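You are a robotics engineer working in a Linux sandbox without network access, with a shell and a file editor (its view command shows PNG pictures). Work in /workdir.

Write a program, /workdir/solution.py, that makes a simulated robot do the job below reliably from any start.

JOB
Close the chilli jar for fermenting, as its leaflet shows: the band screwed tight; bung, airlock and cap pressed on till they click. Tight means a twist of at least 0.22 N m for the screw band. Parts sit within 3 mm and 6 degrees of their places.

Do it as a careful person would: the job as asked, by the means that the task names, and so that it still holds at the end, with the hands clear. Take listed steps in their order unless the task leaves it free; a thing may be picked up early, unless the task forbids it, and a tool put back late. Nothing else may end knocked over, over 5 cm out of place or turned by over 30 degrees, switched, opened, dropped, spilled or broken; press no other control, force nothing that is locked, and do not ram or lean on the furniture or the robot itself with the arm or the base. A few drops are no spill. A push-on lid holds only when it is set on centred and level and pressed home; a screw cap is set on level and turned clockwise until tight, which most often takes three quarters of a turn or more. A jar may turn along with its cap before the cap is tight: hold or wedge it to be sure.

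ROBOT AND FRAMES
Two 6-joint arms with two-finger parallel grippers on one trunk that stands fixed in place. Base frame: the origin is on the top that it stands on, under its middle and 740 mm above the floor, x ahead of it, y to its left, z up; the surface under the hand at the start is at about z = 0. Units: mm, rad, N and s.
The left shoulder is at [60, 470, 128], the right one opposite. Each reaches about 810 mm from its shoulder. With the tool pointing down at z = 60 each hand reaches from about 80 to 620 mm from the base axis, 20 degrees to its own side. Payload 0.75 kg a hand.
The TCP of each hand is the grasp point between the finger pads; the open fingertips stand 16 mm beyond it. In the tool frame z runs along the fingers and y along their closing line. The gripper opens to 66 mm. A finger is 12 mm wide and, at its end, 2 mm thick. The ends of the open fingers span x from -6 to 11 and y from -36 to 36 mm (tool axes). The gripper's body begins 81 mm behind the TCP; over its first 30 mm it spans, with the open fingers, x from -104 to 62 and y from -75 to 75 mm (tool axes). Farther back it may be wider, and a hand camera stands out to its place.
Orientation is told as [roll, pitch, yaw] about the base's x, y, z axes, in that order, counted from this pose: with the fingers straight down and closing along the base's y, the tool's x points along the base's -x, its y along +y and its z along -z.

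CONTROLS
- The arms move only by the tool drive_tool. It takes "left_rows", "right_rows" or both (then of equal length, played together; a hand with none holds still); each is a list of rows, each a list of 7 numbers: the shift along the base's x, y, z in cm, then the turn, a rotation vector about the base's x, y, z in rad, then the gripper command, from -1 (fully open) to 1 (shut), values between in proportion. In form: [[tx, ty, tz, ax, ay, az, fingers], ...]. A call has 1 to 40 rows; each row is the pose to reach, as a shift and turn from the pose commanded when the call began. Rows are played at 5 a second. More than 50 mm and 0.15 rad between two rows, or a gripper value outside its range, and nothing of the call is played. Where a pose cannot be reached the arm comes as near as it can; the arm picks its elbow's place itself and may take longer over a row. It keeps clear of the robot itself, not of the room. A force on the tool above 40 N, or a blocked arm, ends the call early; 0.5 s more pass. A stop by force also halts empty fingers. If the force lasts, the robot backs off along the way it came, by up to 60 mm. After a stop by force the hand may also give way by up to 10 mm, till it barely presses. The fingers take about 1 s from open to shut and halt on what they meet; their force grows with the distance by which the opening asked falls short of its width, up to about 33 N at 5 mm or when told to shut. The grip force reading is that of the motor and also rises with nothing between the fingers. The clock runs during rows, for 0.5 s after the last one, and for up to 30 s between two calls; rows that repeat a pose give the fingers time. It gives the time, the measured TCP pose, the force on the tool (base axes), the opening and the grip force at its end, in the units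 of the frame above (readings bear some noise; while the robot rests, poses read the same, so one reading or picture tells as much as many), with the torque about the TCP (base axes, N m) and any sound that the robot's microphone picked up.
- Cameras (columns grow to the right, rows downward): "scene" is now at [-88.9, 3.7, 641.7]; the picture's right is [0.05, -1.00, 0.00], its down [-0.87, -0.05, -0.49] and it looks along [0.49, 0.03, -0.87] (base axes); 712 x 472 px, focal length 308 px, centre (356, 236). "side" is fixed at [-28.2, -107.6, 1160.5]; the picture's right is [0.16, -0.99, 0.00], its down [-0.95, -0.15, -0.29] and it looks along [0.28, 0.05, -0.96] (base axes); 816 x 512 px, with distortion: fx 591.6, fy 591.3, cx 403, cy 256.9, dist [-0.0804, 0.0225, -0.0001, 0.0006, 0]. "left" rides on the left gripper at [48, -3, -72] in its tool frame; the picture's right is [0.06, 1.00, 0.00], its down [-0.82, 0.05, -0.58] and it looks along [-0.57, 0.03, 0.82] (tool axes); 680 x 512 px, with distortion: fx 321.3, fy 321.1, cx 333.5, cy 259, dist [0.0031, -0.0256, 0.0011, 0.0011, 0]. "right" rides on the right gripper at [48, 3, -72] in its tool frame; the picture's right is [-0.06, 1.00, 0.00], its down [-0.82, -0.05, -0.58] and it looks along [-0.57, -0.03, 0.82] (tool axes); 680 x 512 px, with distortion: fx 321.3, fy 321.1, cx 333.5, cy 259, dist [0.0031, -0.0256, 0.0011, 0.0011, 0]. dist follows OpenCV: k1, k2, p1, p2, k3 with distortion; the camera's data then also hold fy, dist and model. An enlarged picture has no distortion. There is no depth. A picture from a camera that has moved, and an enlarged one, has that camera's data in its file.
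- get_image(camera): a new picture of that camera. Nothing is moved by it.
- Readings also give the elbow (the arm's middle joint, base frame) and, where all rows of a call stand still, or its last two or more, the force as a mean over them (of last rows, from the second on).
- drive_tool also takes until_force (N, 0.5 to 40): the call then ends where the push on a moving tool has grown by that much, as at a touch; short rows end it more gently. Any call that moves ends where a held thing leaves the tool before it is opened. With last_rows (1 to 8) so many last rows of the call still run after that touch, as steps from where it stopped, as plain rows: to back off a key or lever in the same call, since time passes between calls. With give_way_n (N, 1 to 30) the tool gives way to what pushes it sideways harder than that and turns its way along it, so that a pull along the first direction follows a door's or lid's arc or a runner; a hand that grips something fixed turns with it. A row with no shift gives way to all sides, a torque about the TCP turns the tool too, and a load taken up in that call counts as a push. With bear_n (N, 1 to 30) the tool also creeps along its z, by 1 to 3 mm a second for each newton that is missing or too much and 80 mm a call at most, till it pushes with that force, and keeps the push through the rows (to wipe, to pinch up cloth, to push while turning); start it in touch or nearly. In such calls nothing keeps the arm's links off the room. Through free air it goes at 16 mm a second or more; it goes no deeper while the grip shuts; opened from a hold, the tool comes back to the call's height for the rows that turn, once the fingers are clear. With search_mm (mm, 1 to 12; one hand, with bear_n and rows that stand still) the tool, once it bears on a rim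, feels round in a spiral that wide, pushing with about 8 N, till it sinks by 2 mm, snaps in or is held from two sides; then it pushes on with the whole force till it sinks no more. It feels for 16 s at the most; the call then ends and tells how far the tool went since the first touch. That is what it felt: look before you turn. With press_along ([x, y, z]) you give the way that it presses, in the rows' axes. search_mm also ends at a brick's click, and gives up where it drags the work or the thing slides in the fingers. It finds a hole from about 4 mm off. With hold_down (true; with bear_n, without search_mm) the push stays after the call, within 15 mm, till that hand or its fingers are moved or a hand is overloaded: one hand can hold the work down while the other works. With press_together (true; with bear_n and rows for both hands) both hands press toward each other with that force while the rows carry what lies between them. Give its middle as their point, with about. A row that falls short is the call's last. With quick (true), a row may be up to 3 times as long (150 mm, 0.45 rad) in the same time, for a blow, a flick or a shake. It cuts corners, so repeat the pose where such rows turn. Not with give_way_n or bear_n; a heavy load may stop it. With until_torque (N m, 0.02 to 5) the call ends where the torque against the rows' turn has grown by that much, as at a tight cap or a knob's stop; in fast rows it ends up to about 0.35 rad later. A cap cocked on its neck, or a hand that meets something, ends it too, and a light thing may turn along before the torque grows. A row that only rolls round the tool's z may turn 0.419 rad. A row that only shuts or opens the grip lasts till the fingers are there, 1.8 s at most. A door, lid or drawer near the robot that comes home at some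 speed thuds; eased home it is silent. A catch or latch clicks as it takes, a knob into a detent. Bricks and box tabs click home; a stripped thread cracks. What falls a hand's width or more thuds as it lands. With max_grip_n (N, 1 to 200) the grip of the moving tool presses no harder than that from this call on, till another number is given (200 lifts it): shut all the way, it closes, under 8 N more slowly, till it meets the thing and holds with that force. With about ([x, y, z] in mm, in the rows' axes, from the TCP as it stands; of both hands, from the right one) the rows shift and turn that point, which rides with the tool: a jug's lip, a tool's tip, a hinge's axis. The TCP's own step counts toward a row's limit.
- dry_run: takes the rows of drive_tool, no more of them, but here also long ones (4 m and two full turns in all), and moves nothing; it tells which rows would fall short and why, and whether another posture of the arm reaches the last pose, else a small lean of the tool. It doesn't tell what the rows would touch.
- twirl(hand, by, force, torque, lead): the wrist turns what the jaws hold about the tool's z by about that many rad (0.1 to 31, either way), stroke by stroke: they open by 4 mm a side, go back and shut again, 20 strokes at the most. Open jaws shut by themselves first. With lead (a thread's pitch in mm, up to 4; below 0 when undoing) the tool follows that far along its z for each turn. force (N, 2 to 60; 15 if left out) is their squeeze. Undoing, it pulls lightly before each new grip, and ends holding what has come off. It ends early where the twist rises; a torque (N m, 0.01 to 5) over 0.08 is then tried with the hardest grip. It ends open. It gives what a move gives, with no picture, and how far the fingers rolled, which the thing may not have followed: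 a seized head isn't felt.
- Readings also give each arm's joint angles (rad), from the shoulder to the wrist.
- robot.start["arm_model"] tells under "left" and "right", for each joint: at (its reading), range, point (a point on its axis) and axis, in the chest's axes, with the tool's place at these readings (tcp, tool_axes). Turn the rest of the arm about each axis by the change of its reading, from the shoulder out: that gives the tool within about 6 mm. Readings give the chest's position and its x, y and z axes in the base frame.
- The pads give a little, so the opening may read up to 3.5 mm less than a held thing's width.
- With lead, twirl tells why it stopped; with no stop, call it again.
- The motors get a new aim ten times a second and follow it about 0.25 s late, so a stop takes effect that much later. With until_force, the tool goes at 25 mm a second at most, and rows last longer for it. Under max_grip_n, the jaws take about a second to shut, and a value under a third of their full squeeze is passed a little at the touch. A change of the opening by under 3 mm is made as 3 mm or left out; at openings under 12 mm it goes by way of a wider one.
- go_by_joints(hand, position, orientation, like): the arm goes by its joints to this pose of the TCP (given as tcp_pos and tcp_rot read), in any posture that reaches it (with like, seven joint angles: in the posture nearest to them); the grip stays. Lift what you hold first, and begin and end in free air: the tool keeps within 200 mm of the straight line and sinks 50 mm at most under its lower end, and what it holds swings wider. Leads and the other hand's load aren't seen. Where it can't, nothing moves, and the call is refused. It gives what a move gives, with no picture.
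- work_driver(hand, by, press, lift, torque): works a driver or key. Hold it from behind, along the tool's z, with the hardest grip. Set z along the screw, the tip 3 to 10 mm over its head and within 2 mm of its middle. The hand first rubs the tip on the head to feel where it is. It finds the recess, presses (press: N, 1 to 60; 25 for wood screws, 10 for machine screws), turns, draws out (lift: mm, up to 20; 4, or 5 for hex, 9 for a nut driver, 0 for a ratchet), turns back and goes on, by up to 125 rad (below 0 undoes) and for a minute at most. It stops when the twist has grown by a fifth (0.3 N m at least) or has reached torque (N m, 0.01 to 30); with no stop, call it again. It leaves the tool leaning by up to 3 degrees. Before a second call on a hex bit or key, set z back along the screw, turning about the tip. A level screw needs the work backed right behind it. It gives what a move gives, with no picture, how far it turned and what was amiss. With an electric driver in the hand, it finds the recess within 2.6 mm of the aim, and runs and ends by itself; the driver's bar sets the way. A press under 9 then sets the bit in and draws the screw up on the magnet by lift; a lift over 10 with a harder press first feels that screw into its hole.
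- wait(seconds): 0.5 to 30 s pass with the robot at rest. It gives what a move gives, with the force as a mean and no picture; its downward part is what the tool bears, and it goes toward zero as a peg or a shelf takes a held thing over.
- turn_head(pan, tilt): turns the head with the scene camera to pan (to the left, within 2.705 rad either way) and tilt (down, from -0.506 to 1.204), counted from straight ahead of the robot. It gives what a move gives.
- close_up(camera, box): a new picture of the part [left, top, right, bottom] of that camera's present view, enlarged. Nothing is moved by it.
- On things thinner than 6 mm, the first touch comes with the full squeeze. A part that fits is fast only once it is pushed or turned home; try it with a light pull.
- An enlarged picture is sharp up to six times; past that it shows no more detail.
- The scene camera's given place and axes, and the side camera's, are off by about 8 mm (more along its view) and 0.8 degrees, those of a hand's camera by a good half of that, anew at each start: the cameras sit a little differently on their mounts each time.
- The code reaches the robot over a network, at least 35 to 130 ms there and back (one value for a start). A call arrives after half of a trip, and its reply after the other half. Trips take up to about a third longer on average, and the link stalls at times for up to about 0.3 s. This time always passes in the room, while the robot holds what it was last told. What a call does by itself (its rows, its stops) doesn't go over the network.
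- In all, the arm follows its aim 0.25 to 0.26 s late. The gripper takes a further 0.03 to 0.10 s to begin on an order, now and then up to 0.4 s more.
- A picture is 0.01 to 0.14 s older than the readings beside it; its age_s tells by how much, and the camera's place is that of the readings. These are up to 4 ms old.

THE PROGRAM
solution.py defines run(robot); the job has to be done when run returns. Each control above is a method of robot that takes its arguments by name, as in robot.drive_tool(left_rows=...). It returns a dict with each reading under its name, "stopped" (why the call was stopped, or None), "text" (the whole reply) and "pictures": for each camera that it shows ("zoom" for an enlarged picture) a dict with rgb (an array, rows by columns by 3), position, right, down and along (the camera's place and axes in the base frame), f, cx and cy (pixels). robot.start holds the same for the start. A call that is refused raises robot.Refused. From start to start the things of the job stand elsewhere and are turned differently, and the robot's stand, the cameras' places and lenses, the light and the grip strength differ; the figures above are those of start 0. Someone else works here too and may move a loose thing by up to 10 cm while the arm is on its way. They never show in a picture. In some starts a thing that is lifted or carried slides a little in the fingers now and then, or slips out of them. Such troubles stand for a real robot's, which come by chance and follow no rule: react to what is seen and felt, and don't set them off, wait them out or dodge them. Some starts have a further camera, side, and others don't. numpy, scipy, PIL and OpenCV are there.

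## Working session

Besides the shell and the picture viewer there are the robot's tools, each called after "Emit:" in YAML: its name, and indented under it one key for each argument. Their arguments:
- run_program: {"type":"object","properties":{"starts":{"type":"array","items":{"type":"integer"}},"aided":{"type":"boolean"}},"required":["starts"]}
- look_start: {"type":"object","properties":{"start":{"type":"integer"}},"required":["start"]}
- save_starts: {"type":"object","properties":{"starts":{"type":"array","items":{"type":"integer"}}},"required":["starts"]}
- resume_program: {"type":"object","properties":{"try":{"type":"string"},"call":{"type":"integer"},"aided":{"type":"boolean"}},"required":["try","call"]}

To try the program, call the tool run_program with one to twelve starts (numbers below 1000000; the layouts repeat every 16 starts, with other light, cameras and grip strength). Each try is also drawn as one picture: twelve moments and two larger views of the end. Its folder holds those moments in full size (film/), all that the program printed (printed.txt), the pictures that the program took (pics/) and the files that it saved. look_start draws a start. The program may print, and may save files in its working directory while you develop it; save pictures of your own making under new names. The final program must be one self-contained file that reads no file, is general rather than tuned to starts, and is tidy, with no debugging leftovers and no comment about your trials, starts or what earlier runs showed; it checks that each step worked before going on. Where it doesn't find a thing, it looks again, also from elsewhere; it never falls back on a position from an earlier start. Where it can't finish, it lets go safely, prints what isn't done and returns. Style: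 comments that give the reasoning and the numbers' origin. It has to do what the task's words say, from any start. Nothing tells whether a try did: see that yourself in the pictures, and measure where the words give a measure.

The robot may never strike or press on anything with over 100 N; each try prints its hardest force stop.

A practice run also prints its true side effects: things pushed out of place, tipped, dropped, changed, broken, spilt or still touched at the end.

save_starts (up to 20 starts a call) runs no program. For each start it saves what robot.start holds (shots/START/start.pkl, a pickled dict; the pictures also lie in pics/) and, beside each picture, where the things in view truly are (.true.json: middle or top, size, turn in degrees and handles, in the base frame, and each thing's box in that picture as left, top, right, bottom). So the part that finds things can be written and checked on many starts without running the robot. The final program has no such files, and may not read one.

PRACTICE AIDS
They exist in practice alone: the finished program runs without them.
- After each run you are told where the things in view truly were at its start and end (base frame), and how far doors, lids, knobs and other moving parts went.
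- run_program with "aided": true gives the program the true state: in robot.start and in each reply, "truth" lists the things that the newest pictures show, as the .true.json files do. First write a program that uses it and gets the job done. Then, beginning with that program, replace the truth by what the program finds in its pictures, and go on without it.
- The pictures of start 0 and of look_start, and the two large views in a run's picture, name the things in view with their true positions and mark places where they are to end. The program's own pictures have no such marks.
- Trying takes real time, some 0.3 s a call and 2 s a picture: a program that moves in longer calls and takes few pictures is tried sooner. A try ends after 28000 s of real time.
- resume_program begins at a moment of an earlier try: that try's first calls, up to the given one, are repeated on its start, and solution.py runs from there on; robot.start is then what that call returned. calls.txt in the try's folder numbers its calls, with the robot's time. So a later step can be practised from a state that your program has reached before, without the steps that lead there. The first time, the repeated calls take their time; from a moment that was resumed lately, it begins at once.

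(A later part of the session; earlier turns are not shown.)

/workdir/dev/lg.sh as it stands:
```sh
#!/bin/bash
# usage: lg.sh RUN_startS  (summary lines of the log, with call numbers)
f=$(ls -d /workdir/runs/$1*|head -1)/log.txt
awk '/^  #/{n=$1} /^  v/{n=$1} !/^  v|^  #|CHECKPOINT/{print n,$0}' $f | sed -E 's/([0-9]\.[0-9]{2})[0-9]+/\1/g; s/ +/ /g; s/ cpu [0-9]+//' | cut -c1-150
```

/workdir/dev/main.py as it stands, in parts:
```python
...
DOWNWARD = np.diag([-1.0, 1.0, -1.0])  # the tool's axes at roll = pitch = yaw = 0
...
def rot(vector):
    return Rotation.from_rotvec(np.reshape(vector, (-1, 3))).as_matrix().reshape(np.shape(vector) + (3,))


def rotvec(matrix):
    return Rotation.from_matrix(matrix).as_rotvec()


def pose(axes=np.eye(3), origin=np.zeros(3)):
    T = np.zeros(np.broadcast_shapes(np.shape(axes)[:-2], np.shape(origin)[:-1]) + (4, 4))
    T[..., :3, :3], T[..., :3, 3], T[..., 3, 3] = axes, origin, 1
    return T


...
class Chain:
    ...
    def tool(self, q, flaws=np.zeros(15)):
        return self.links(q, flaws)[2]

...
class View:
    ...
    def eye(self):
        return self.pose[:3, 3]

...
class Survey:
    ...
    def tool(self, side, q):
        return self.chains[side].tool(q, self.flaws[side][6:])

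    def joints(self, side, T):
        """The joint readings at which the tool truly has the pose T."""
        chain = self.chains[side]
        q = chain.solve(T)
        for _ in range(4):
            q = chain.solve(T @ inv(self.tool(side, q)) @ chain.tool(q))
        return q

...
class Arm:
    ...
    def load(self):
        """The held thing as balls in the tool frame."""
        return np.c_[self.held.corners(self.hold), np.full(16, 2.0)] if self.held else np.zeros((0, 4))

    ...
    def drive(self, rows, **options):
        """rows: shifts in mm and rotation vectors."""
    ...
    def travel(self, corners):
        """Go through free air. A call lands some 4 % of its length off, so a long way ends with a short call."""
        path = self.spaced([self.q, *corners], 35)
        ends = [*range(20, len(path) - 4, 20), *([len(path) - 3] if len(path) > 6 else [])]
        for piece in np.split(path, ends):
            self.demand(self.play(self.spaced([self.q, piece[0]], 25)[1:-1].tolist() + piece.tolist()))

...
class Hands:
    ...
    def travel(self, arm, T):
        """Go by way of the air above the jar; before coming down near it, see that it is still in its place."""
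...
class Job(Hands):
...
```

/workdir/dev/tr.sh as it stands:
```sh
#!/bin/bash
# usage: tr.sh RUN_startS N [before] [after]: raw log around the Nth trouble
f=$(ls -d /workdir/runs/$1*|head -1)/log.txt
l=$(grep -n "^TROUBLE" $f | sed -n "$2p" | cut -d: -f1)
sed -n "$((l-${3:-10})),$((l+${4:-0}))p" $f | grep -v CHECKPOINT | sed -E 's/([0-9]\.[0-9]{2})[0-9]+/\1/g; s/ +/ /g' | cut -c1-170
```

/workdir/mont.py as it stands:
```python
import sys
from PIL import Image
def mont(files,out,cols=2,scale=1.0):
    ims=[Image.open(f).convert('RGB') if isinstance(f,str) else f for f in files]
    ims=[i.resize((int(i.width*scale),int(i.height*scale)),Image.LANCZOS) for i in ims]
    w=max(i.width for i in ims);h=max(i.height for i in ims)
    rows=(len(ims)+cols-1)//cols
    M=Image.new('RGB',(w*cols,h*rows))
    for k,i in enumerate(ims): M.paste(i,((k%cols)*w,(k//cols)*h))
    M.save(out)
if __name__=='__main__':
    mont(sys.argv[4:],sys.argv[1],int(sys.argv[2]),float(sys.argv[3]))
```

```bash
cd /workdir && cat > dev/d11.py <<'EOF'
import pickle,glob,sys,numpy as np
np.set_printoptions(precision=1,suppress=True,linewidth=200)
S0=np.array([4.5,8.5,7.5,2,2.5,4])
for f in sorted(glob.glob(f'/workdir/runs/{sys.argv[1]}*/rec.pkl')):
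    R=pickle.load(open(f,'rb'));print(f)
    for side in('left','right'):
      for n,s in sorted({(r['n'],r['s']) for r in R}):
        rs=[r for r in R if r['side']==side and r['n']==n and r['s']==s]
        e=[np.sqrt(np.mean([np.sum(r['err'][:2]**2) for r in rs if r['k']==k])) for k in range(4)]
        out=[]
        for j in range(3):
            b=[]
            for r in rs:
                w=(r['want']-r['q0'])[j]*1e3;d=(r['q1']-r['q0'])[j]*1e3;l=r['l0'][j]*1e3
                if abs(w)>.8 and l*np.sign(w)<-.8*S0[j]*s and d*np.sign(w)>.3:b.append((abs(w)+S0[j]*s+abs(l)-abs(d))/2)
            out.append(f'{np.mean(b):.1f}±{np.std(b):.1f}({len(b)})' if b else '-')
        print(' ',side[0],n,s,'rms',np.array(e),'band',*out)
EOF
python3 dev/d11.py 031
```

```text
/workdir/runs/031_start50/rec.pkl
  l 1 0.65 rms [1.6 0.8 0.9 0.9] band 3.3±0.6(6) 7.0±0.2(2) 7.6±1.9(6)
  l 1 1 rms [0.8 0.9 0.8 1.1] band 4.5±1.1(5) 8.7±1.2(10) 7.2±0.9(11)
  l 5 0.65 rms [1.4 0.5 1.1 0.7] band 3.5±0.0(1) 6.0±1.0(4) 8.4±2.0(7)
  l 5 1 rms [1.2 1.  0.8 1.2] band 3.5±0.0(1) 8.2±0.8(3) 8.1±1.7(8)
  r 1 0.65 rms [1.9 1.  1.4 1.3] band 4.2±0.2(2) 7.5±1.1(4) 7.1±1.1(7)
  r 1 1 rms [1.8 1.3 0.9 0.7] band 4.0±0.7(4) 10.1±0.5(3) 7.9±1.9(8)
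  r 5 0.65 rms [2.  0.8 1.8 1.1] band - 6.6±1.5(2) 8.0±2.7(10)
  r 5 1 rms [1.5 1.4 0.8 1.1] band 4.0±0.0(1) 8.8±0.8(4) 7.9±2.3(11)
/workdir/runs/031_start51/rec.pkl
  l 1 0.65 rms [1.9 0.7 1.2 1. ] band - 7.7±1.0(4) 7.8±1.7(9)
  l 1 1 rms [1.5 1.1 0.7 0.8] band 4.4±0.5(2) 8.0±0.5(6) 6.7±2.0(12)
  l 5 0.65 rms [1.5 1.2 1.5 1.1] band 3.1±0.1(2) 7.2±0.9(3) 8.1±1.6(6)
  l 5 1 rms [1.4 1.  0.7 0.8] band 5.4±0.0(1) 7.5±1.6(8) 8.0±1.8(8)
  r 1 0.65 rms [2.1 1.1 1.5 0.9] band 3.5±0.6(2) 6.5±0.0(1) 7.5±1.8(7)
  r 1 1 rms [1.4 1.2 1.1 1.2] band 4.3±0.4(2) 9.3±0.7(5) 7.9±1.8(10)
  r 5 0.65 rms [2.  0.9 1.6 0.8] band - 7.7±0.8(2) 8.4±1.4(8)
  r 5 1 rms [1.3 1.4 1.  1.1] band 4.8±0.0(1) 9.4±1.2(6) 8.0±2.2(11)
/workdir/runs/031_start53/rec.pkl
  l 1 0.65 rms [1.6 1.1 1.2 1. ] band 3.9±0.0(1) 7.2±0.2(2) 6.7±2.3(10)
  l 1 1 rms [1.4 1.  0.9 0.8] band 6.0±0.0(1) 7.7±1.1(9) 6.2±1.9(11)
  l 5 0.65 rms [1.1 0.6 1.  0.8] band 3.5±0.2(2) 8.1±0.7(3) 8.2±1.3(6)
  l 5 1 rms [1.  1.2 0.9 1. ] band - 8.9±0.4(5) 7.1±0.8(9)
  r 1 0.65 rms [1.8 0.7 1.4 1.3] band 3.9±0.8(3) 5.9±0.0(1) 7.7±1.6(8)
  r 1 1 rms [0.9 0.9 0.9 1. ] band 4.6±0.0(1) 10.1±0.4(2) 5.8±1.6(12)
  r 5 0.65 rms [1.4 0.9 1.1 1.3] band - 6.9±0.4(2) 7.2±1.9(8)
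  r 5 1 rms [0.8 0.9 0.9 0.8] band 4.5±0.8(4) 9.1±0.8(4) 5.7±1.7(12)
```

```bash
cd /workdir && python3 - <<'EOF'
import pickle,glob,sys,numpy as np
np.set_printoptions(precision=1,suppress=True,linewidth=200,formatter={'float':lambda x:f'{x:5.1f}'})
R=pickle.load(open('runs/031_start51/rec.pkl','rb'))
for r in [r for r in R if r['side']=='right' and r['n']==5][:28]:
    print(r['s'],r['k'],'lead',r['l0']*1e3,'want',(r['want']-r['q0'])*1e3,'got',(r['q1']-r['q0'])*1e3,'err',r['err'])
EOF
```

```text
1 0 lead [ -4.5  -8.5  -7.5  -0.3   2.5  -0.9] want [  0.7  11.7  19.8  -2.0 -31.9   3.0] got [ -0.4   6.0  15.6   0.5 -33.8   1.4] err [  0.4   1.1   3.5]
1 1 lead [ -2.0   8.5   7.5  -2.0  -2.5   4.0] want [  1.2   5.7   4.2  -2.5   1.9   1.5] got [ -0.4   9.2   8.3  -7.9   0.3   5.9] err [ -1.8   0.1  -2.6]
1 2 lead [  1.8   8.5   7.5  -2.0   2.5   4.0] want [  1.5  -3.5  -4.1   5.4   1.6  -4.3] got [ -0.0   0.1  -9.9   9.5   8.7  -9.5] err [  0.2   0.1   0.3]
1 3 lead [  4.5  -8.5  -7.5   2.0   2.5  -4.0] want [  1.5  -3.6   5.8  -4.1  -7.2   5.1] got [  0.9  -4.2   4.6  -0.6 -11.8   1.0] err [  0.8   1.0   0.6]
0.65 0 lead [ -2.9  -5.5  -4.9  -1.3   1.6   2.6] want [ -2.6   4.3  24.2   5.2 -38.6  -5.2] got [ -3.0  -2.3  17.5   4.8 -37.8  -3.6] err [  0.2   1.2   4.6]
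0.65 1 lead [ -2.5   5.5   4.9   1.3  -1.6  -2.6] want [  0.5   6.6   6.7   0.5  -0.9  -1.6] got [ -0.1   3.9  11.3   3.5  -7.3  -0.7] err [  0.4  -0.1  -0.3]
0.65 2 lead [ -1.6   5.5   4.9  -1.3  -1.6  -2.6] want [  0.6   2.7  -4.6  -3.0   6.4  -0.9] got [  0.4  -0.6  -0.2  -0.9   9.8   0.6] err [ -0.3  -1.9   0.0]
0.65 3 lead [ -1.0   5.5  -4.9  -1.3   1.6  -2.6] want [  0.2   3.3  -4.4  -2.1  -3.4  -1.5] got [ -0.6   3.6  -5.5  -2.6  -0.7  -0.2] err [ -0.4  -0.1   0.2]
1 0 lead [ -1.8  -8.5  -7.5  -1.1   2.5   3.5] want [ -2.7  13.6  22.2   0.9 -30.6  -2.8] got [ -2.5   9.7  17.7  -2.5 -30.0  -2.0] err [ -0.3   1.0   2.9]
1 1 lead [ -4.5   8.5   7.5   2.0  -2.5  -4.0] want [ -0.2   3.9   4.5   3.5  -0.5  -0.8] got [  0.3   5.9   1.9  -0.9   1.2   0.5] err [ -0.5   0.6   0.0]
1 2 lead [ -4.5   8.5   7.5   2.0  -2.5  -4.0] want [ -0.6  -2.0   2.7   4.4  -1.8  -1.2] got [ -2.2  -1.0   9.7   6.9  -7.3  -3.3] err [ -0.4  -0.5  -2.5]
1 3 lead [ -2.8  -5.6   7.5   2.0  -2.5  -1.9] want [  1.7  -1.1  -7.0  -2.5   5.5   2.1] got [ -1.3  -0.6  -5.3   1.8   7.3  -1.5] err [ -0.6  -0.6  -0.7]
0.65 0 lead [  2.9  -5.5  -4.9  -1.3   1.6   2.6] want [  4.7  -5.4  40.8  -0.9 -40.8   4.8] got [  7.5  -4.7  29.5  -7.0 -35.5   8.6] err [  0.5   1.7   3.1]
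0.65 1 lead [  2.9  -5.5   4.9  -1.3  -1.6   2.6] want [ -2.8  -0.6  11.3   6.1  -5.3  -3.8] got [  1.0  -4.1  14.9   4.5  -7.8   0.3] err [  0.9  -0.9   0.3]
0.65 2 lead [ -2.9  -5.5   4.9   1.3  -1.6  -2.6] want [ -3.8   3.5  -3.6   1.6   2.5  -4.1] got [ -2.5   0.7  -0.9   5.0   1.3  -3.3] err [  0.9  -0.9   0.3]
0.65 3 lead [ -2.9   5.5  -4.9   1.3   1.6  -2.6] want [ -1.4   2.8  -2.7  -3.4   1.2  -0.8] got [ -2.9  -0.2  -3.0   0.1   7.4  -2.9] err [ -0.4  -1.2   1.3]
1 0 lead [ -4.5  -8.5  -7.5   2.0   2.5  -4.0] want [  3.7   0.1  35.2  -0.0 -44.5   5.7] got [  3.2  -4.7  27.5   2.1 -41.7   2.9] err [  0.6   1.0   4.2]
1 1 lead [  4.5  -3.0   7.5  -0.2  -2.5   4.0] want [  0.5   4.9   7.7  -2.1  -2.8   2.8] got [  2.6   2.7  17.4  -2.1 -10.3  11.9] err [  0.4  -1.2  -2.0]
1 2 lead [  2.4   8.5   7.5  -1.7  -2.5   4.0] want [ -2.1   2.2  -9.7  -0.0   7.5  -9.1] got [ -0.5   4.4 -16.7   1.4  15.6  -7.7] err [  0.9  -0.1   1.2]
1 3 lead [ -4.5   8.5  -7.5  -2.0   2.5  -4.0] want [ -1.6  -2.2   7.0  -1.4  -8.1  -1.4] got [ -0.4  -1.0   9.0  -2.9 -13.8  -0.9] err [  0.4   0.6  -1.1]
0.65 0 lead [ -2.9  -5.5  -4.9   1.3   1.6  -2.6] want [ -0.7   7.4  26.4   1.9 -42.7   0.1] got [ -1.7   1.4  19.4   3.7 -47.6  -4.2] err [  0.8   2.3   4.5]
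0.65 1 lead [ -1.9   5.5   4.9  -0.6  -1.6  -2.6] want [  1.1   6.0   7.1  -1.9   5.0   4.3] got [ -0.2   1.8  12.4   0.5   2.3   0.6] err [ -0.4  -0.9   0.1]
0.65 2 lead [  0.9   5.5   4.9  -1.3   1.6   2.6] want [  1.3   4.2  -5.3  -2.4   2.6   3.7] got [ -0.1   4.7  -0.2  -0.5   2.6   2.0] err [ -0.6  -1.1  -1.7]
0.65 3 lead [  2.9   5.5  -4.9  -1.3   1.6   2.6] want [  1.4  -0.5  -5.0  -1.9   0.1   1.7] got [  0.1   1.6  -7.3  -3.0   5.0   0.6] err [ -0.8  -0.1  -0.2]
1 0 lead [  4.5  -8.5  -7.5   0.8   2.5   4.0] want [ -0.9   7.8  30.9  -0.5 -46.0  -0.9] got [  0.5   9.5  31.0   0.3 -51.7   0.4] err [  1.1   0.8  -0.7]
1 1 lead [  1.0   8.5   7.5  -0.3  -2.5   1.1] want [ -1.4  -1.7  -0.1  -0.8   5.7  -1.2] got [ -0.1  -1.1   7.3  -0.5   6.0   0.0] err [ -0.1  -2.0  -2.4]
1 2 lead [ -2.8  -2.4  -0.0  -0.9   2.5  -2.2] want [ -1.3  -0.5  -7.4  -0.3  -0.3  -1.3] got [ -0.4   0.4  -3.2  -2.0   2.4  -0.1] err [ -0.5  -1.5  -1.6]
1 3 lead [ -4.5  -3.8  -7.5   0.7  -0.4  -4.0] want [ -0.9  -0.9  -4.2   1.7  -2.7  -1.2] got [ -2.9  -0.2  -7.9   2.1  -1.7  -5.3] err [ -0.4   0.9   0.8]
```

```bash
cd /workdir && cat > dev/x11.py <<'EOF'

def run(robot):
    job=Job(robot);rec=[];arm=job.arms[0]
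    T0=pose(rot(Z*-1)@DOWNWARD,[250,200,290]);arm.travel([job.survey.joints(arm.side,T0)])
    q0=arm.q.copy();aim=q0-arm.DROOP
    def step(dq,n,tag):
        nonlocal aim
        a=arm.chain.tool(aim);b=arm.chain.tool(aim+np.arange(1,n+1)[:,None]/n*dq);aim=aim+dq;q=arm.q.copy()
        r=arm.drive(np.c_[b[:,:3,3]-a[:3,3],rotvec(b[:,:3,:3]@a[:3,:3].T)])
        rec.append(dict(tag=tag,n=n,dq=dq,got=arm.q-q,j=np.array(r['left_joint angles']),q=arm.q.copy()))
    E=np.eye(6)
    for size in(.01,.04):
        for n in(1,4,12):
            for k in range(8):step(E[4]*size*(-1)**k,n,'pitch')
    sg=1
    for size in(.005,.02):
        for n in(1,4,12):
            step(E[0]*sg*.02,4,'pre')
            for k in range(7):step(E[0]*size*sg,n,'waist')
            sg=-sg
    for size in(.005,.02):
        for n in(1,12):
            step((E[2]-E[4])*sg*.03,4,'pre')
            for k in range(6):step((E[2]-E[4])*size*sg*-1*-1,n,'elbow')
            sg=-sg
    import pickle;pickle.dump(rec,open('rec.pkl','wb'))
EOF
cat dev/main.py dev/x11.py > solution.py
```

```text
(no output)
```

Emit:
run_program:
  starts: [51]

```text
start 51: the program ran to its end; ended at 218 s after 128 calls; force stops 0; side effects: none; picture: runs/032_start51/film.png
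truly, at the start (base frame, mm): chilli jar middle [139.0, 13.0, 53.0], turned -37.0 degrees; stoneware weight middle [346.0, 130.0, 11.0], turned 85.0 degrees; rubber seal middle [263.0, 368.0, 18.0], turned 75.0 degrees; lid insert middle [80.0, 149.0, 9.0], turned 92.0 degrees; airlock float middle [215.0, 270.0, 18.0], turned -121.0 degrees; screw band middle [327.0, 228.0, 10.0], turned -92.0 degrees; rubber bung middle [284.0, 205.0, 9.0], turned 38.0 degrees; airlock middle [203.0, -61.0, 16.0], turned 124.0 degrees; airlock cap middle [461.0, 216.0, 7.0], turned -3.0 degrees; oak stave middle [377.0, -425.0, 49.0], turned 180.0 degrees; oak stave middle [377.0, -387.0, 49.0], turned 180.0 degrees; oak stave middle [423.0, -425.0, 49.0], turned 180.0 degrees; oak stave middle [377.0, -349.0, 49.0], turned 180.0 degrees; seal rest middle [263.0, 368.0, 8.0], turned 75.0 degrees; oak stave middle [423.0, -387.0, 49.0], turned 180.0 degrees; top hoop middle [255.0, -470.0, 7.0], turned 90.0 degrees
truly, at the end (base frame, mm): chilli jar middle [139.0, 13.0, 53.0], turned -37.0 degrees; stoneware weight middle [346.0, 130.0, 11.0], turned 85.0 degrees; rubber seal middle [263.0, 368.0, 18.0], turned 75.0 degrees; lid insert middle [80.0, 149.0, 9.0], turned 92.0 degrees; airlock float middle [215.0, 270.0, 18.0], turned -121.0 degrees; screw band middle [327.0, 228.0, 10.0], turned -92.0 degrees; rubber bung middle [284.0, 205.0, 9.0], turned 38.0 degrees; airlock middle [203.0, -61.0, 16.0], turned 124.0 degrees; airlock cap middle [461.0, 216.0, 7.0], turned -3.0 degrees; oak stave middle [377.0, -425.0, 49.0], turned 180.0 degrees; oak stave middle [377.0, -387.0, 49.0], turned 180.0 degrees; oak stave middle [423.0, -425.0, 49.0], turned 180.0 degrees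; oak stave middle [377.0, -349.0, 49.0], turned 180.0 degrees; oak stave middle [423.0, -387.0, 49.0], turned 180.0 degrees; top hoop middle [255.0, -470.0, 7.0], turned 90.0 degrees; seal rest middle [263.0, 368.0, 8.0], turned 75.0 degrees
```

```bash
cd /workdir && python3 - <<'EOF'
import pickle,glob,sys,numpy as np,itertools
np.set_printoptions(precision=1,suppress=True,linewidth=200,formatter={'float':lambda x:f'{x:5.1f}'})
R=pickle.load(open('runs/032_start51/rec.pkl','rb'))
d=np.array([r['j'][[0,1,3,4,5,6]]-r['q'] for r in R]);print('reading vs ik',d.mean(0)*1e3,d.std(0)*1e3)
for key,g in itertools.groupby(R,lambda r:(r['tag'],r['n'],round(abs(r['dq']).max()*1e3))):
    g=list(g)
    if key[0]=='pre':continue
    e=np.array([(r['got']-r['dq'])*np.sign(r['dq'].sum() or r['dq'][2]) for r in g[1:]])*1e3
    print(key,'mean',e.mean(0),'std',e.std(0))
EOF
```

```text
reading vs ik [  0.6   0.2   0.2  -0.0   0.5  -0.3] [  0.7   0.7   1.0   0.5   1.0   0.9]
('pitch', 1, 10) mean [ -0.0   0.3  -0.0  -0.0 -10.0   0.3] std [  0.1   0.5   1.2   0.0   1.2   0.7]
('pitch', 4, 10) mean [ -0.0  -0.4   0.2   0.0  -9.9   0.4] std [  0.3   1.4   0.9   0.1   0.7   0.9]
('pitch', 12, 10) mean [ -0.0   0.2  -0.0  -0.0  -9.9   0.3] std [  0.2   0.4   0.6   0.0   0.9   0.6]
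('pitch', 1, 40) mean [  0.3   0.1   0.0  -1.4  -6.9  -0.1] std [  0.2   0.5   0.8   2.3   3.0   0.8]
('pitch', 4, 40) mean [  0.3   0.6  -0.9   0.3  -5.5   0.4] std [  0.5   0.8   1.2   1.1   5.2   0.5]
('pitch', 12, 40) mean [  0.4   0.3  -0.4  -1.0  -8.8   0.5] std [  0.5   0.6   0.8   2.4   2.0   0.8]
('waist', 1, 5) mean [  0.2  -0.2   0.1  -0.3  -0.3  -0.1] std [  2.8   0.5   1.0   0.8   1.1   0.8]
('waist', 4, 5) mean [ -0.2   0.0  -0.2  -0.0   1.0   0.1] std [  1.8   0.5   0.8   0.1   1.5   1.0]
('waist', 12, 5) mean [  0.0  -0.1   0.1  -0.4   0.5  -0.1] std [  2.3   0.5   0.9   0.7   1.6   0.4]
('waist', 1, 20) mean [ -0.0  -0.1   0.3  -0.0   0.3  -0.0] std [  1.8   0.4   0.4   0.6   0.8   0.7]
('waist', 4, 20) mean [  0.5  -0.2   0.3   0.6   1.4  -0.7] std [  2.0   1.0   2.1   1.5   2.6   1.3]
('waist', 12, 20) mean [  0.2  -0.2   0.4   0.4  -0.5  -0.3] std [  2.4   0.7   0.5   0.8   1.8   1.3]
('elbow', 1, 5) mean [ -0.1  -0.1   1.4  -0.0  -0.4  -0.1] std [  0.4   0.6   3.2   0.1   1.6   0.4]
('elbow', 12, 5) mean [  0.2   0.1   0.4  -0.0   0.3  -0.2] std [  0.5   0.8   2.8   0.1   1.9   1.0]
('elbow', 1, 20) mean [ -0.1   0.2  -1.1  -0.0   0.9   0.3] std [  0.7   0.9   2.9   0.0   2.1   0.2]
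('elbow', 12, 20) mean [  0.0  -0.1   0.7  -0.0  -0.2   0.0] std [  0.3   0.6   3.5   0.1   2.6   0.3]
```

```bash
cd /workdir; dev/lg.sh 030_start50 | sed -n '/STEP airlock/,$p' | grep -v "FOUND jar\|FIND jar" | cut -c1-110 | head -70
```

```text
v427 STEP airlock t 626.0
v427 PICK airlock left cost 6.3 lean 50 at [234. 250. 16.] [-0.98 -0.21 0. ] q [ 1.55 0.08 2.44 -0.85 0.99 2.3
v433 TROUBLE the airlock is not where it was
#434 STEP airlock t 635.1
#434 FIND airlock [234.48 249.81 0. ]
v441 FOUND airlock [187. 191. 16.] [-0.95 -0.3 0. ] 0.0
v441 PICK airlock left cost 5.1 lean 70 at [187. 191. 16.] [-0.95 -0.3 0. ] q [ 1.51 0.13 2.2 -0.42 0.95 -1.07
#454 LOWER [ 0.2 0.8 -1.4]
#456 STEP airlock t 666.8
#456 SETON airlock q [ 0.41 0.09 2.17 1.23 1.44 -2.27]
v459 HOLD airlock False d [0. 0. 0.] tilt 0.0 w 30.4
v459 TROUBLE the airlock is not seen in the fingers
v459 STEP airlock t 673.4
v459 SETON airlock q [ 1.58 0.03 2.25 -1.29 1.36 2.23]
v465 HOLD airlock True d [-3.7 -0.5 -2.9] tilt 1.7 w 30.4
v465 TROUBLE the jar is not where it was
v468 STEP airlock t 690.5
v468 SETON airlock q [ 1.56 -0.09 2.44 -1.51 1.16 2.27]
v471 HOLD airlock True d [ 3. -1. 2.5] tilt 2.8 w 30.4
v471 TROUBLE the jar is not where it was
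v474 STEP airlock t 702.8
v474 PUTDOWN airlock [156. 85. 16.] [-0. -1. 0.]
v479 HOLD airlock True d [-0.8 1.1 0.9] tilt 1.0 w 30.4
#487 LOWER [0.8 0.5 3. ]
#490 STEP airlock t 730.4
#490 PICK airlock left cost 4.7 lean 80 at [156. 85. 16.] [-0. -1. 0.] q [ 1.36 0.55 1.48 -0.03 1.29 -0.21]
#508 LOWER [-1.2 1. -1.1]
#510 STEP airlock t 753.5
#510 SETON airlock q [ 1.58 0.25 2.08 -1.25 1.65 2.35]
v514 HOLD airlock True d [-1.5 0. -1.6] tilt 0.1 w 30.7
v514 TROUBLE the jar is not where it was
v517 STEP airlock t 767.7
v517 SETON airlock q [ 0.42 0.31 2. 1.2 1.71 -2.38]
v521 HOLD airlock True d [ 0.2 -0.2 0.2] tilt 0.4 w 30.4
v521 TROUBLE the jar is not where it was
v525 STEP airlock t 784.9
v525 SETON airlock q [ 0.38 0.05 2.41 1.56 1.37 -2.46]
v528 HOLD airlock True d [ 0.4 -0.4 3.1] tilt 1.0 w 30.4
v528 TROUBLE the jar is not where it was
v531 STEP airlock t 799.5
v531 PUTDOWN airlock [156. 85. 16.] [-0. -1. 0.]
v536 HOLD airlock True d [0. 0.2 1. ] tilt 1.5 w 30.4
#540 LOWER [ 0.3 -0.8 -0.6]
#543 STEP airlock t 821.0
#543 PICK airlock right cost 4.9 lean 70 at [156. 85. 16.] [-0. -1. 0.] q [-1.38 0.51 1.58 -0.07 0.71 0.36]
#563 LOWER [-0.2 -0.2 0.4]
#566 STEP airlock t 852.4
#566 SETON airlock q [-1.1 0.68 1.22 -1.37 0.7 -1.38]
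v570 HOLD airlock True d [-2.5 -0.2 -1.3] tilt 0.3 w 30.4
v570 AIM [251.1 174.9 128.5] mark [252.2 174.7 0. ]
v572 HOLD airlock True d [-2.8 -0.1 1.6] tilt 1.1 w 30.4
v572 AIM [251.1 174.7 128. ] mark [252.2 174.7 0. ]
#582 LOWER [-0.1 0.6 19.2]
#582 TROUBLE the airlock has met the rim
#584 STEP airlock t 878.0
#584 SETON airlock q [-1.48 0.65 1.24 1.44 0.63 1.59]
v591 HOLD airlock True d [-0.2 -0.1 0.2] tilt 0.1 w 30.4
v591 AIM [252.9 173.3 128.4] mark [252.4 174.9 -0.1]
v593 HOLD airlock True d [ 0.1 -0. -0.2] tilt 0.1 w 30.4
v593 AIM [252.7 173.3 128.6] mark [252.5 175. -0.1]
#606 LOWER [ 2.3 -1.2 16.7]
#606 TROUBLE the airlock has met the rim
#608 STEP airlock t 914.9
#608 SETON airlock q [-1.1 0.68 1.2 -1.32 0.7 -1.43]
v613 HOLD airlock True d [-2.6 -0.7 -0.6] tilt 0.5 w 30.4
v613 AIM [251.1 173.8 128.8] mark [252.5 175. -0.1]
v616 HOLD airlock True d [0. 0.7 3.6] tilt 1.8 w 30.4
v616 AIM [251.7 173.6 128. ] mark [252.3 175.1 -0.1]
#628 LOWER [-0. -0.4 15.3]
#628 TROUBLE the airlock has met the rim
```

```bash
cd /workdir && python3 - <<'EOF'
import sys;sys.path.insert(0,'.')
from mont import mont
mont([f'runs/030_start{a}/v/{b:03d}.jpg' for a,b in((50,459),(50,465),(50,514),(50,572),(50,593),(50,616),(51,364),(51,381),(51,398))],'tmp/a.png',3,.78)
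EOF
grep "v459\|v465\|v514\|v521" runs/030_start50/log.txt | grep "jar\|airlock" | cut -c1-120
```

```text
  v459 airlock sup 0.22 sh 0.95 at [254.5 178.5 171.5] ax [-21.4 -36.2  38.9] d [ 1.3  0.1 -0.4]
  v465 airlock sup 0.39 sh 0.87 at [270.9 172.8 181.2] ax [ 1.4  0.7 57.3] d [-0.1  0.2 -0.7]
  v465 jar nofit
  v514 airlock sup 0.48 sh 0.88 at [270.8 180.3 179.2] ax [ 0.   0.2 57.3] d [-0.1 -0.1 -0.7]
  v514 jar nofit
  v521 airlock sup 0.50 sh 0.89 at [240.1 160.2 175.5] ax [-0.3 -0.7 57.3] d [-0.5  0.2 -0.2]
  v521 jar nofit
```

View /workdir/tmp/a.png

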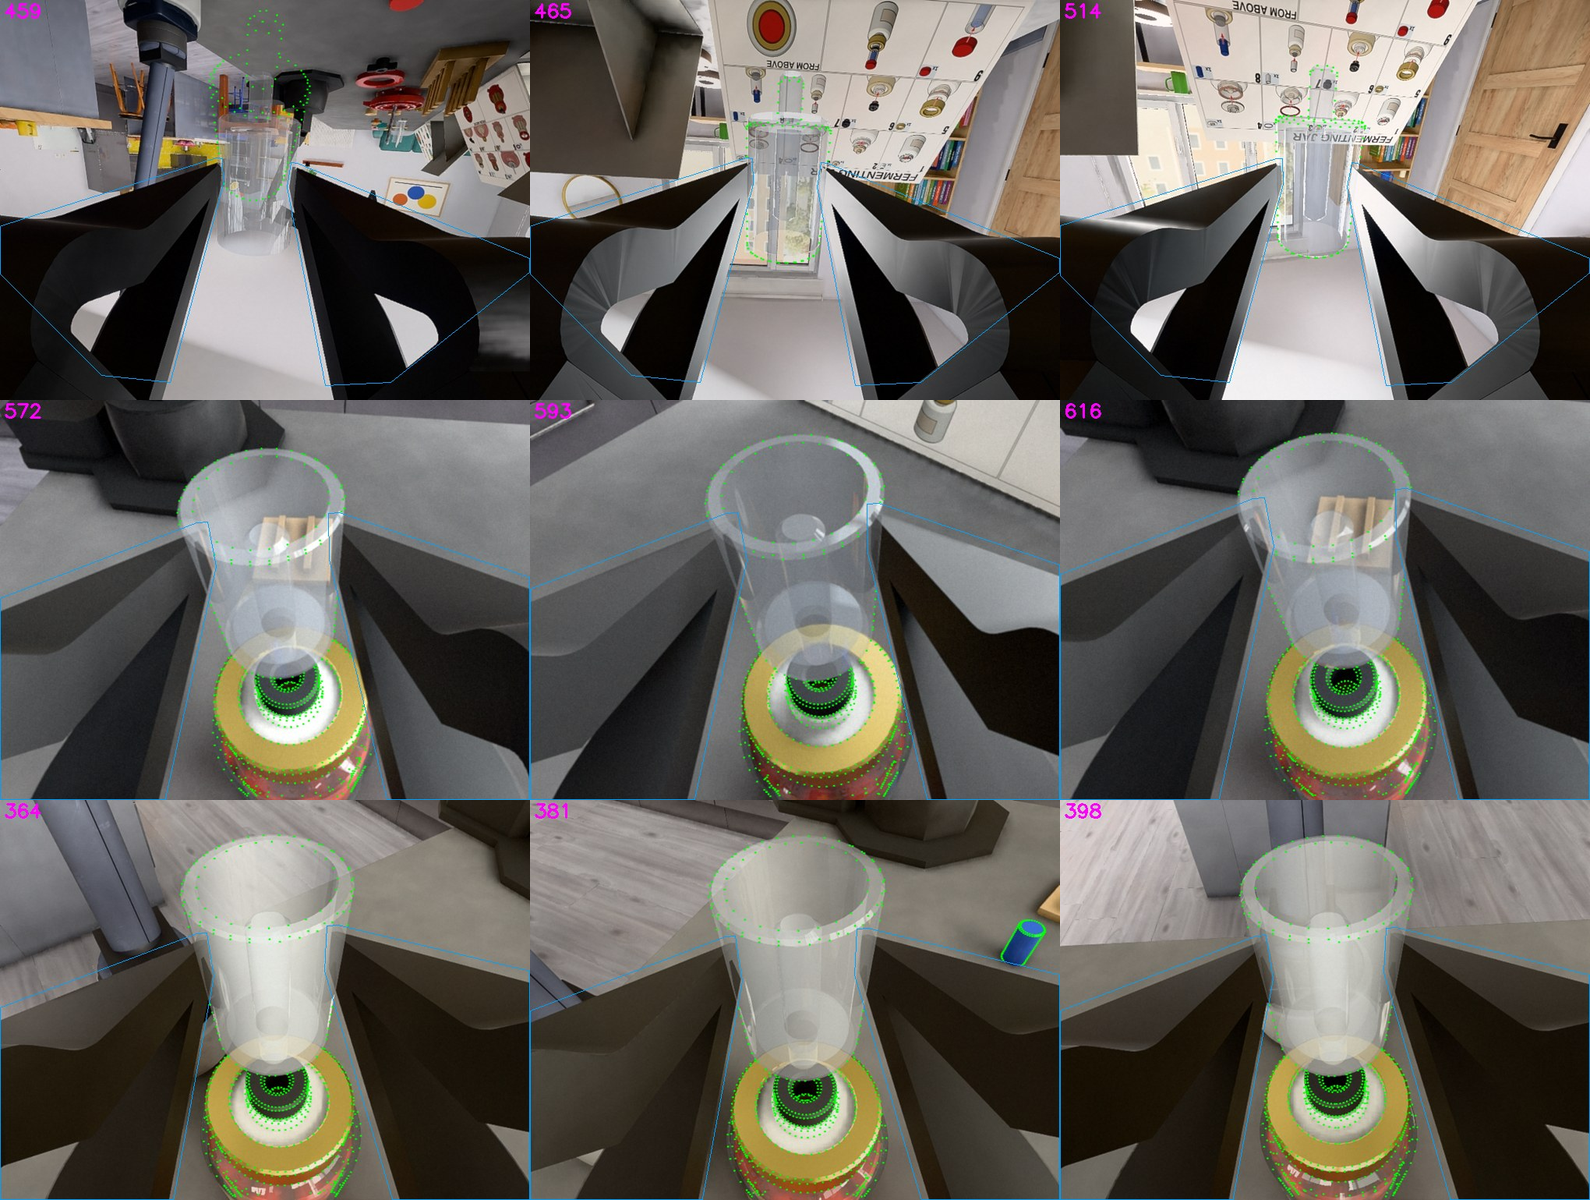

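```bash
cd /workdir && dev/tr.sh 030_start50 3 8 0 | cut -c1-220; dev/lg.sh 030_start49 | grep "PICK\|PUTDOWN\|TROUBLE\|LOWER.* 1[0-9]\.[0-9]\]" | cut -c1-75 | uniq -f1 -c | sed 's/^ *//'; python3 -c "
import json
for x in json.load(open('shots/0/pics/000_scene.true.json'))['things'][:9]:print(x['name'],x['size'])"
```

```text
 v206 jar sup 0.43 sh 0.46 at [249.4 174.1 2.3] ax [ 1.3 0.4 57.3] d [-3. -0.7 2.3]
 v206 jar like 0.74
AIM [251.7 174.9 109.8] mark [250.3 174.5 0. ]
 #207 t307 l n3 [ 3.31 22.34 -21.06] p [253.9, 170.4, 152.0] F [4.6, -9.5, 0.8] T [0.02, 0.09, 0.14] w 25.0 18.3
 v208 insert sup 0.55 sh 0.79 at [253.8 176.2 127.9] ax [ 0.1 0. 57.3] d [-0. 0. -0.]
HOLD insert True d [ 0. -0. 0.] tilt 0.2 w 25.0
 v208 float sup 0.66 sh 0.68 at [268.6 90.8 0.4] ax [-0.2 -0.3 57.3] d [-0. 0.5 0.2]
 v208 jar sup 0.50 sh 0.10 at [251.2 174. 0.4] ax [-0.2 0.5 57.3] d [-0.3 -0.3 0.3]
TROUBLE the jar is not where it was
1 v54 PICK weight left cost 5.1 lean 0 at [411. 369. -0.] [0. 0. 1.] q [ 0.25
1 v107 PICK seal left cost 6.0 lean 0 at [284. 393. 16.] [0. 0. 1.] q [ 0.2 -
1 v145 PICK insert left cost 1.6 lean 0 at [313. 303. 0.] [0. 0. 1.] q [0.55 
1 v179 PICK band left cost 1.3 lean 0 at [300. 210. -0.] [0. 0. 1.] q [0.8 0.
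1 v268 PICK bung left cost 1.1 lean 0 at [260. 274. -1.] [0. 0. 1.] q [ 0.75 
1 v276 TROUBLE the bung lies the other way round
1 #277 PICK bung left cost 11.2 lean 130 at [261. 273. 18.] [-0. 0. -1.] q [ 
1 #295 PUTDOWN bung [194. 252. 11.] [0.71 0.71 0. ]
1 #306 PICK bung left cost 5.5 lean 60 at [194. 252. 11.] [0.71 0.71 0. ] q [
3 v327 TROUBLE the jar is not where it was
1 v346 PUTDOWN bung [194. 252. 11.] [0.71 0.71 0. ]
1 #357 PICK bung left cost 5.6 lean 60 at [194. 252. 11.] [0.71 0.71 0. ] q [
1 v415 PICK airlock right cost 6.5 lean 60 at [ 475. -115. 16.] [-0.96 0.29 0
3 v445 TROUBLE the jar is not where it was
1 v460 PUTDOWN airlock [ 217. -141. 16.] [0.71 0.71 0. ]
1 #473 PICK airlock right cost 4.8 lean 70 at [ 217. -141. 16.] [0.71 0.71 0.
3 v494 TROUBLE the jar is not where it was
1 v512 PUTDOWN airlock [ 245. -113. 16.] [0.71 0.71 0. ]
1 #532 PICK airlock right cost 4.9 lean 90 at [ 245. -113. 16.] [0.71 0.71 0.
3 v556 TROUBLE the jar is not where it was
1 v578 PUTDOWN airlock [235. -90. 16.] [1. 0. 0.]
1 #589 PICK airlock right cost 5.6 lean 70 at [235. -90. 16.] [1. 0. 0.] q [-
1 #624 LOWER [ 0.2 0.5 14.8]
1 #624 TROUBLE the airlock has met the rim
1 v667 PICK float left cost 1.2 lean 0 at [216. 194. 0.] [0. 0. 1.] q [1.02 0
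1 v714 PICK cap left cost 3.8 lean 20 at [ 98. -120. -0.] [0. 0. 1.] q [ 1.4 
chilli jar [76.0, 76.0, 106.0]
stoneware weight [37.0, 37.0, 22.0]
rubber seal [52.0, 52.0, 4.0]
lid insert [52.0, 52.0, 17.0]
airlock float [20.0, 20.0, 36.0]
screw band [60.0, 60.0, 20.0]
rubber bung [23.0, 23.0, 18.0]
airlock [32.0, 32.0, 66.0]
airlock cap [39.0, 39.0, 13.0]
```

```bash
cd /workdir && ls && wc -l src/*.py && cat build.py
```

```text
build.py
dev
ed.py
mont.py
old
pics
runs
shots
solution.py
src
start0
tmp
  134 src/a_geom.py
  159 src/b_shapes.py
  286 src/c_vision.py
  115 src/d_survey.py
  193 src/e_arm.py
   79 src/f_room.py
  307 src/g_bench.py
  299 src/h_hands.py
  256 src/i_job.py
 1828 total
import glob,sys
src=''.join(open(f).read() for f in sorted(glob.glob('/workdir/src/[a-z]_*.py')))
open('/workdir/dev/main.py','w').write(src.rstrip()+'\n')
a=sys.argv[1:]
if a and a[0]=='final':open('/workdir/solution.py','w').write(src.rstrip()+'\n')
elif a:
    res=None if a[0]=='dev' else '%s/ck_%03d.pkl'%(glob.glob('/workdir/runs/%s*'%a[0])[0].split('/')[-1],int(a[1]))
    open('/workdir/solution.py','w').write(src+open('/workdir/dev/hooks.py').read()+'\nRESUME=%r;UPTO=%r\n'%(res,a[2] if len(a)>2 else None))
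```

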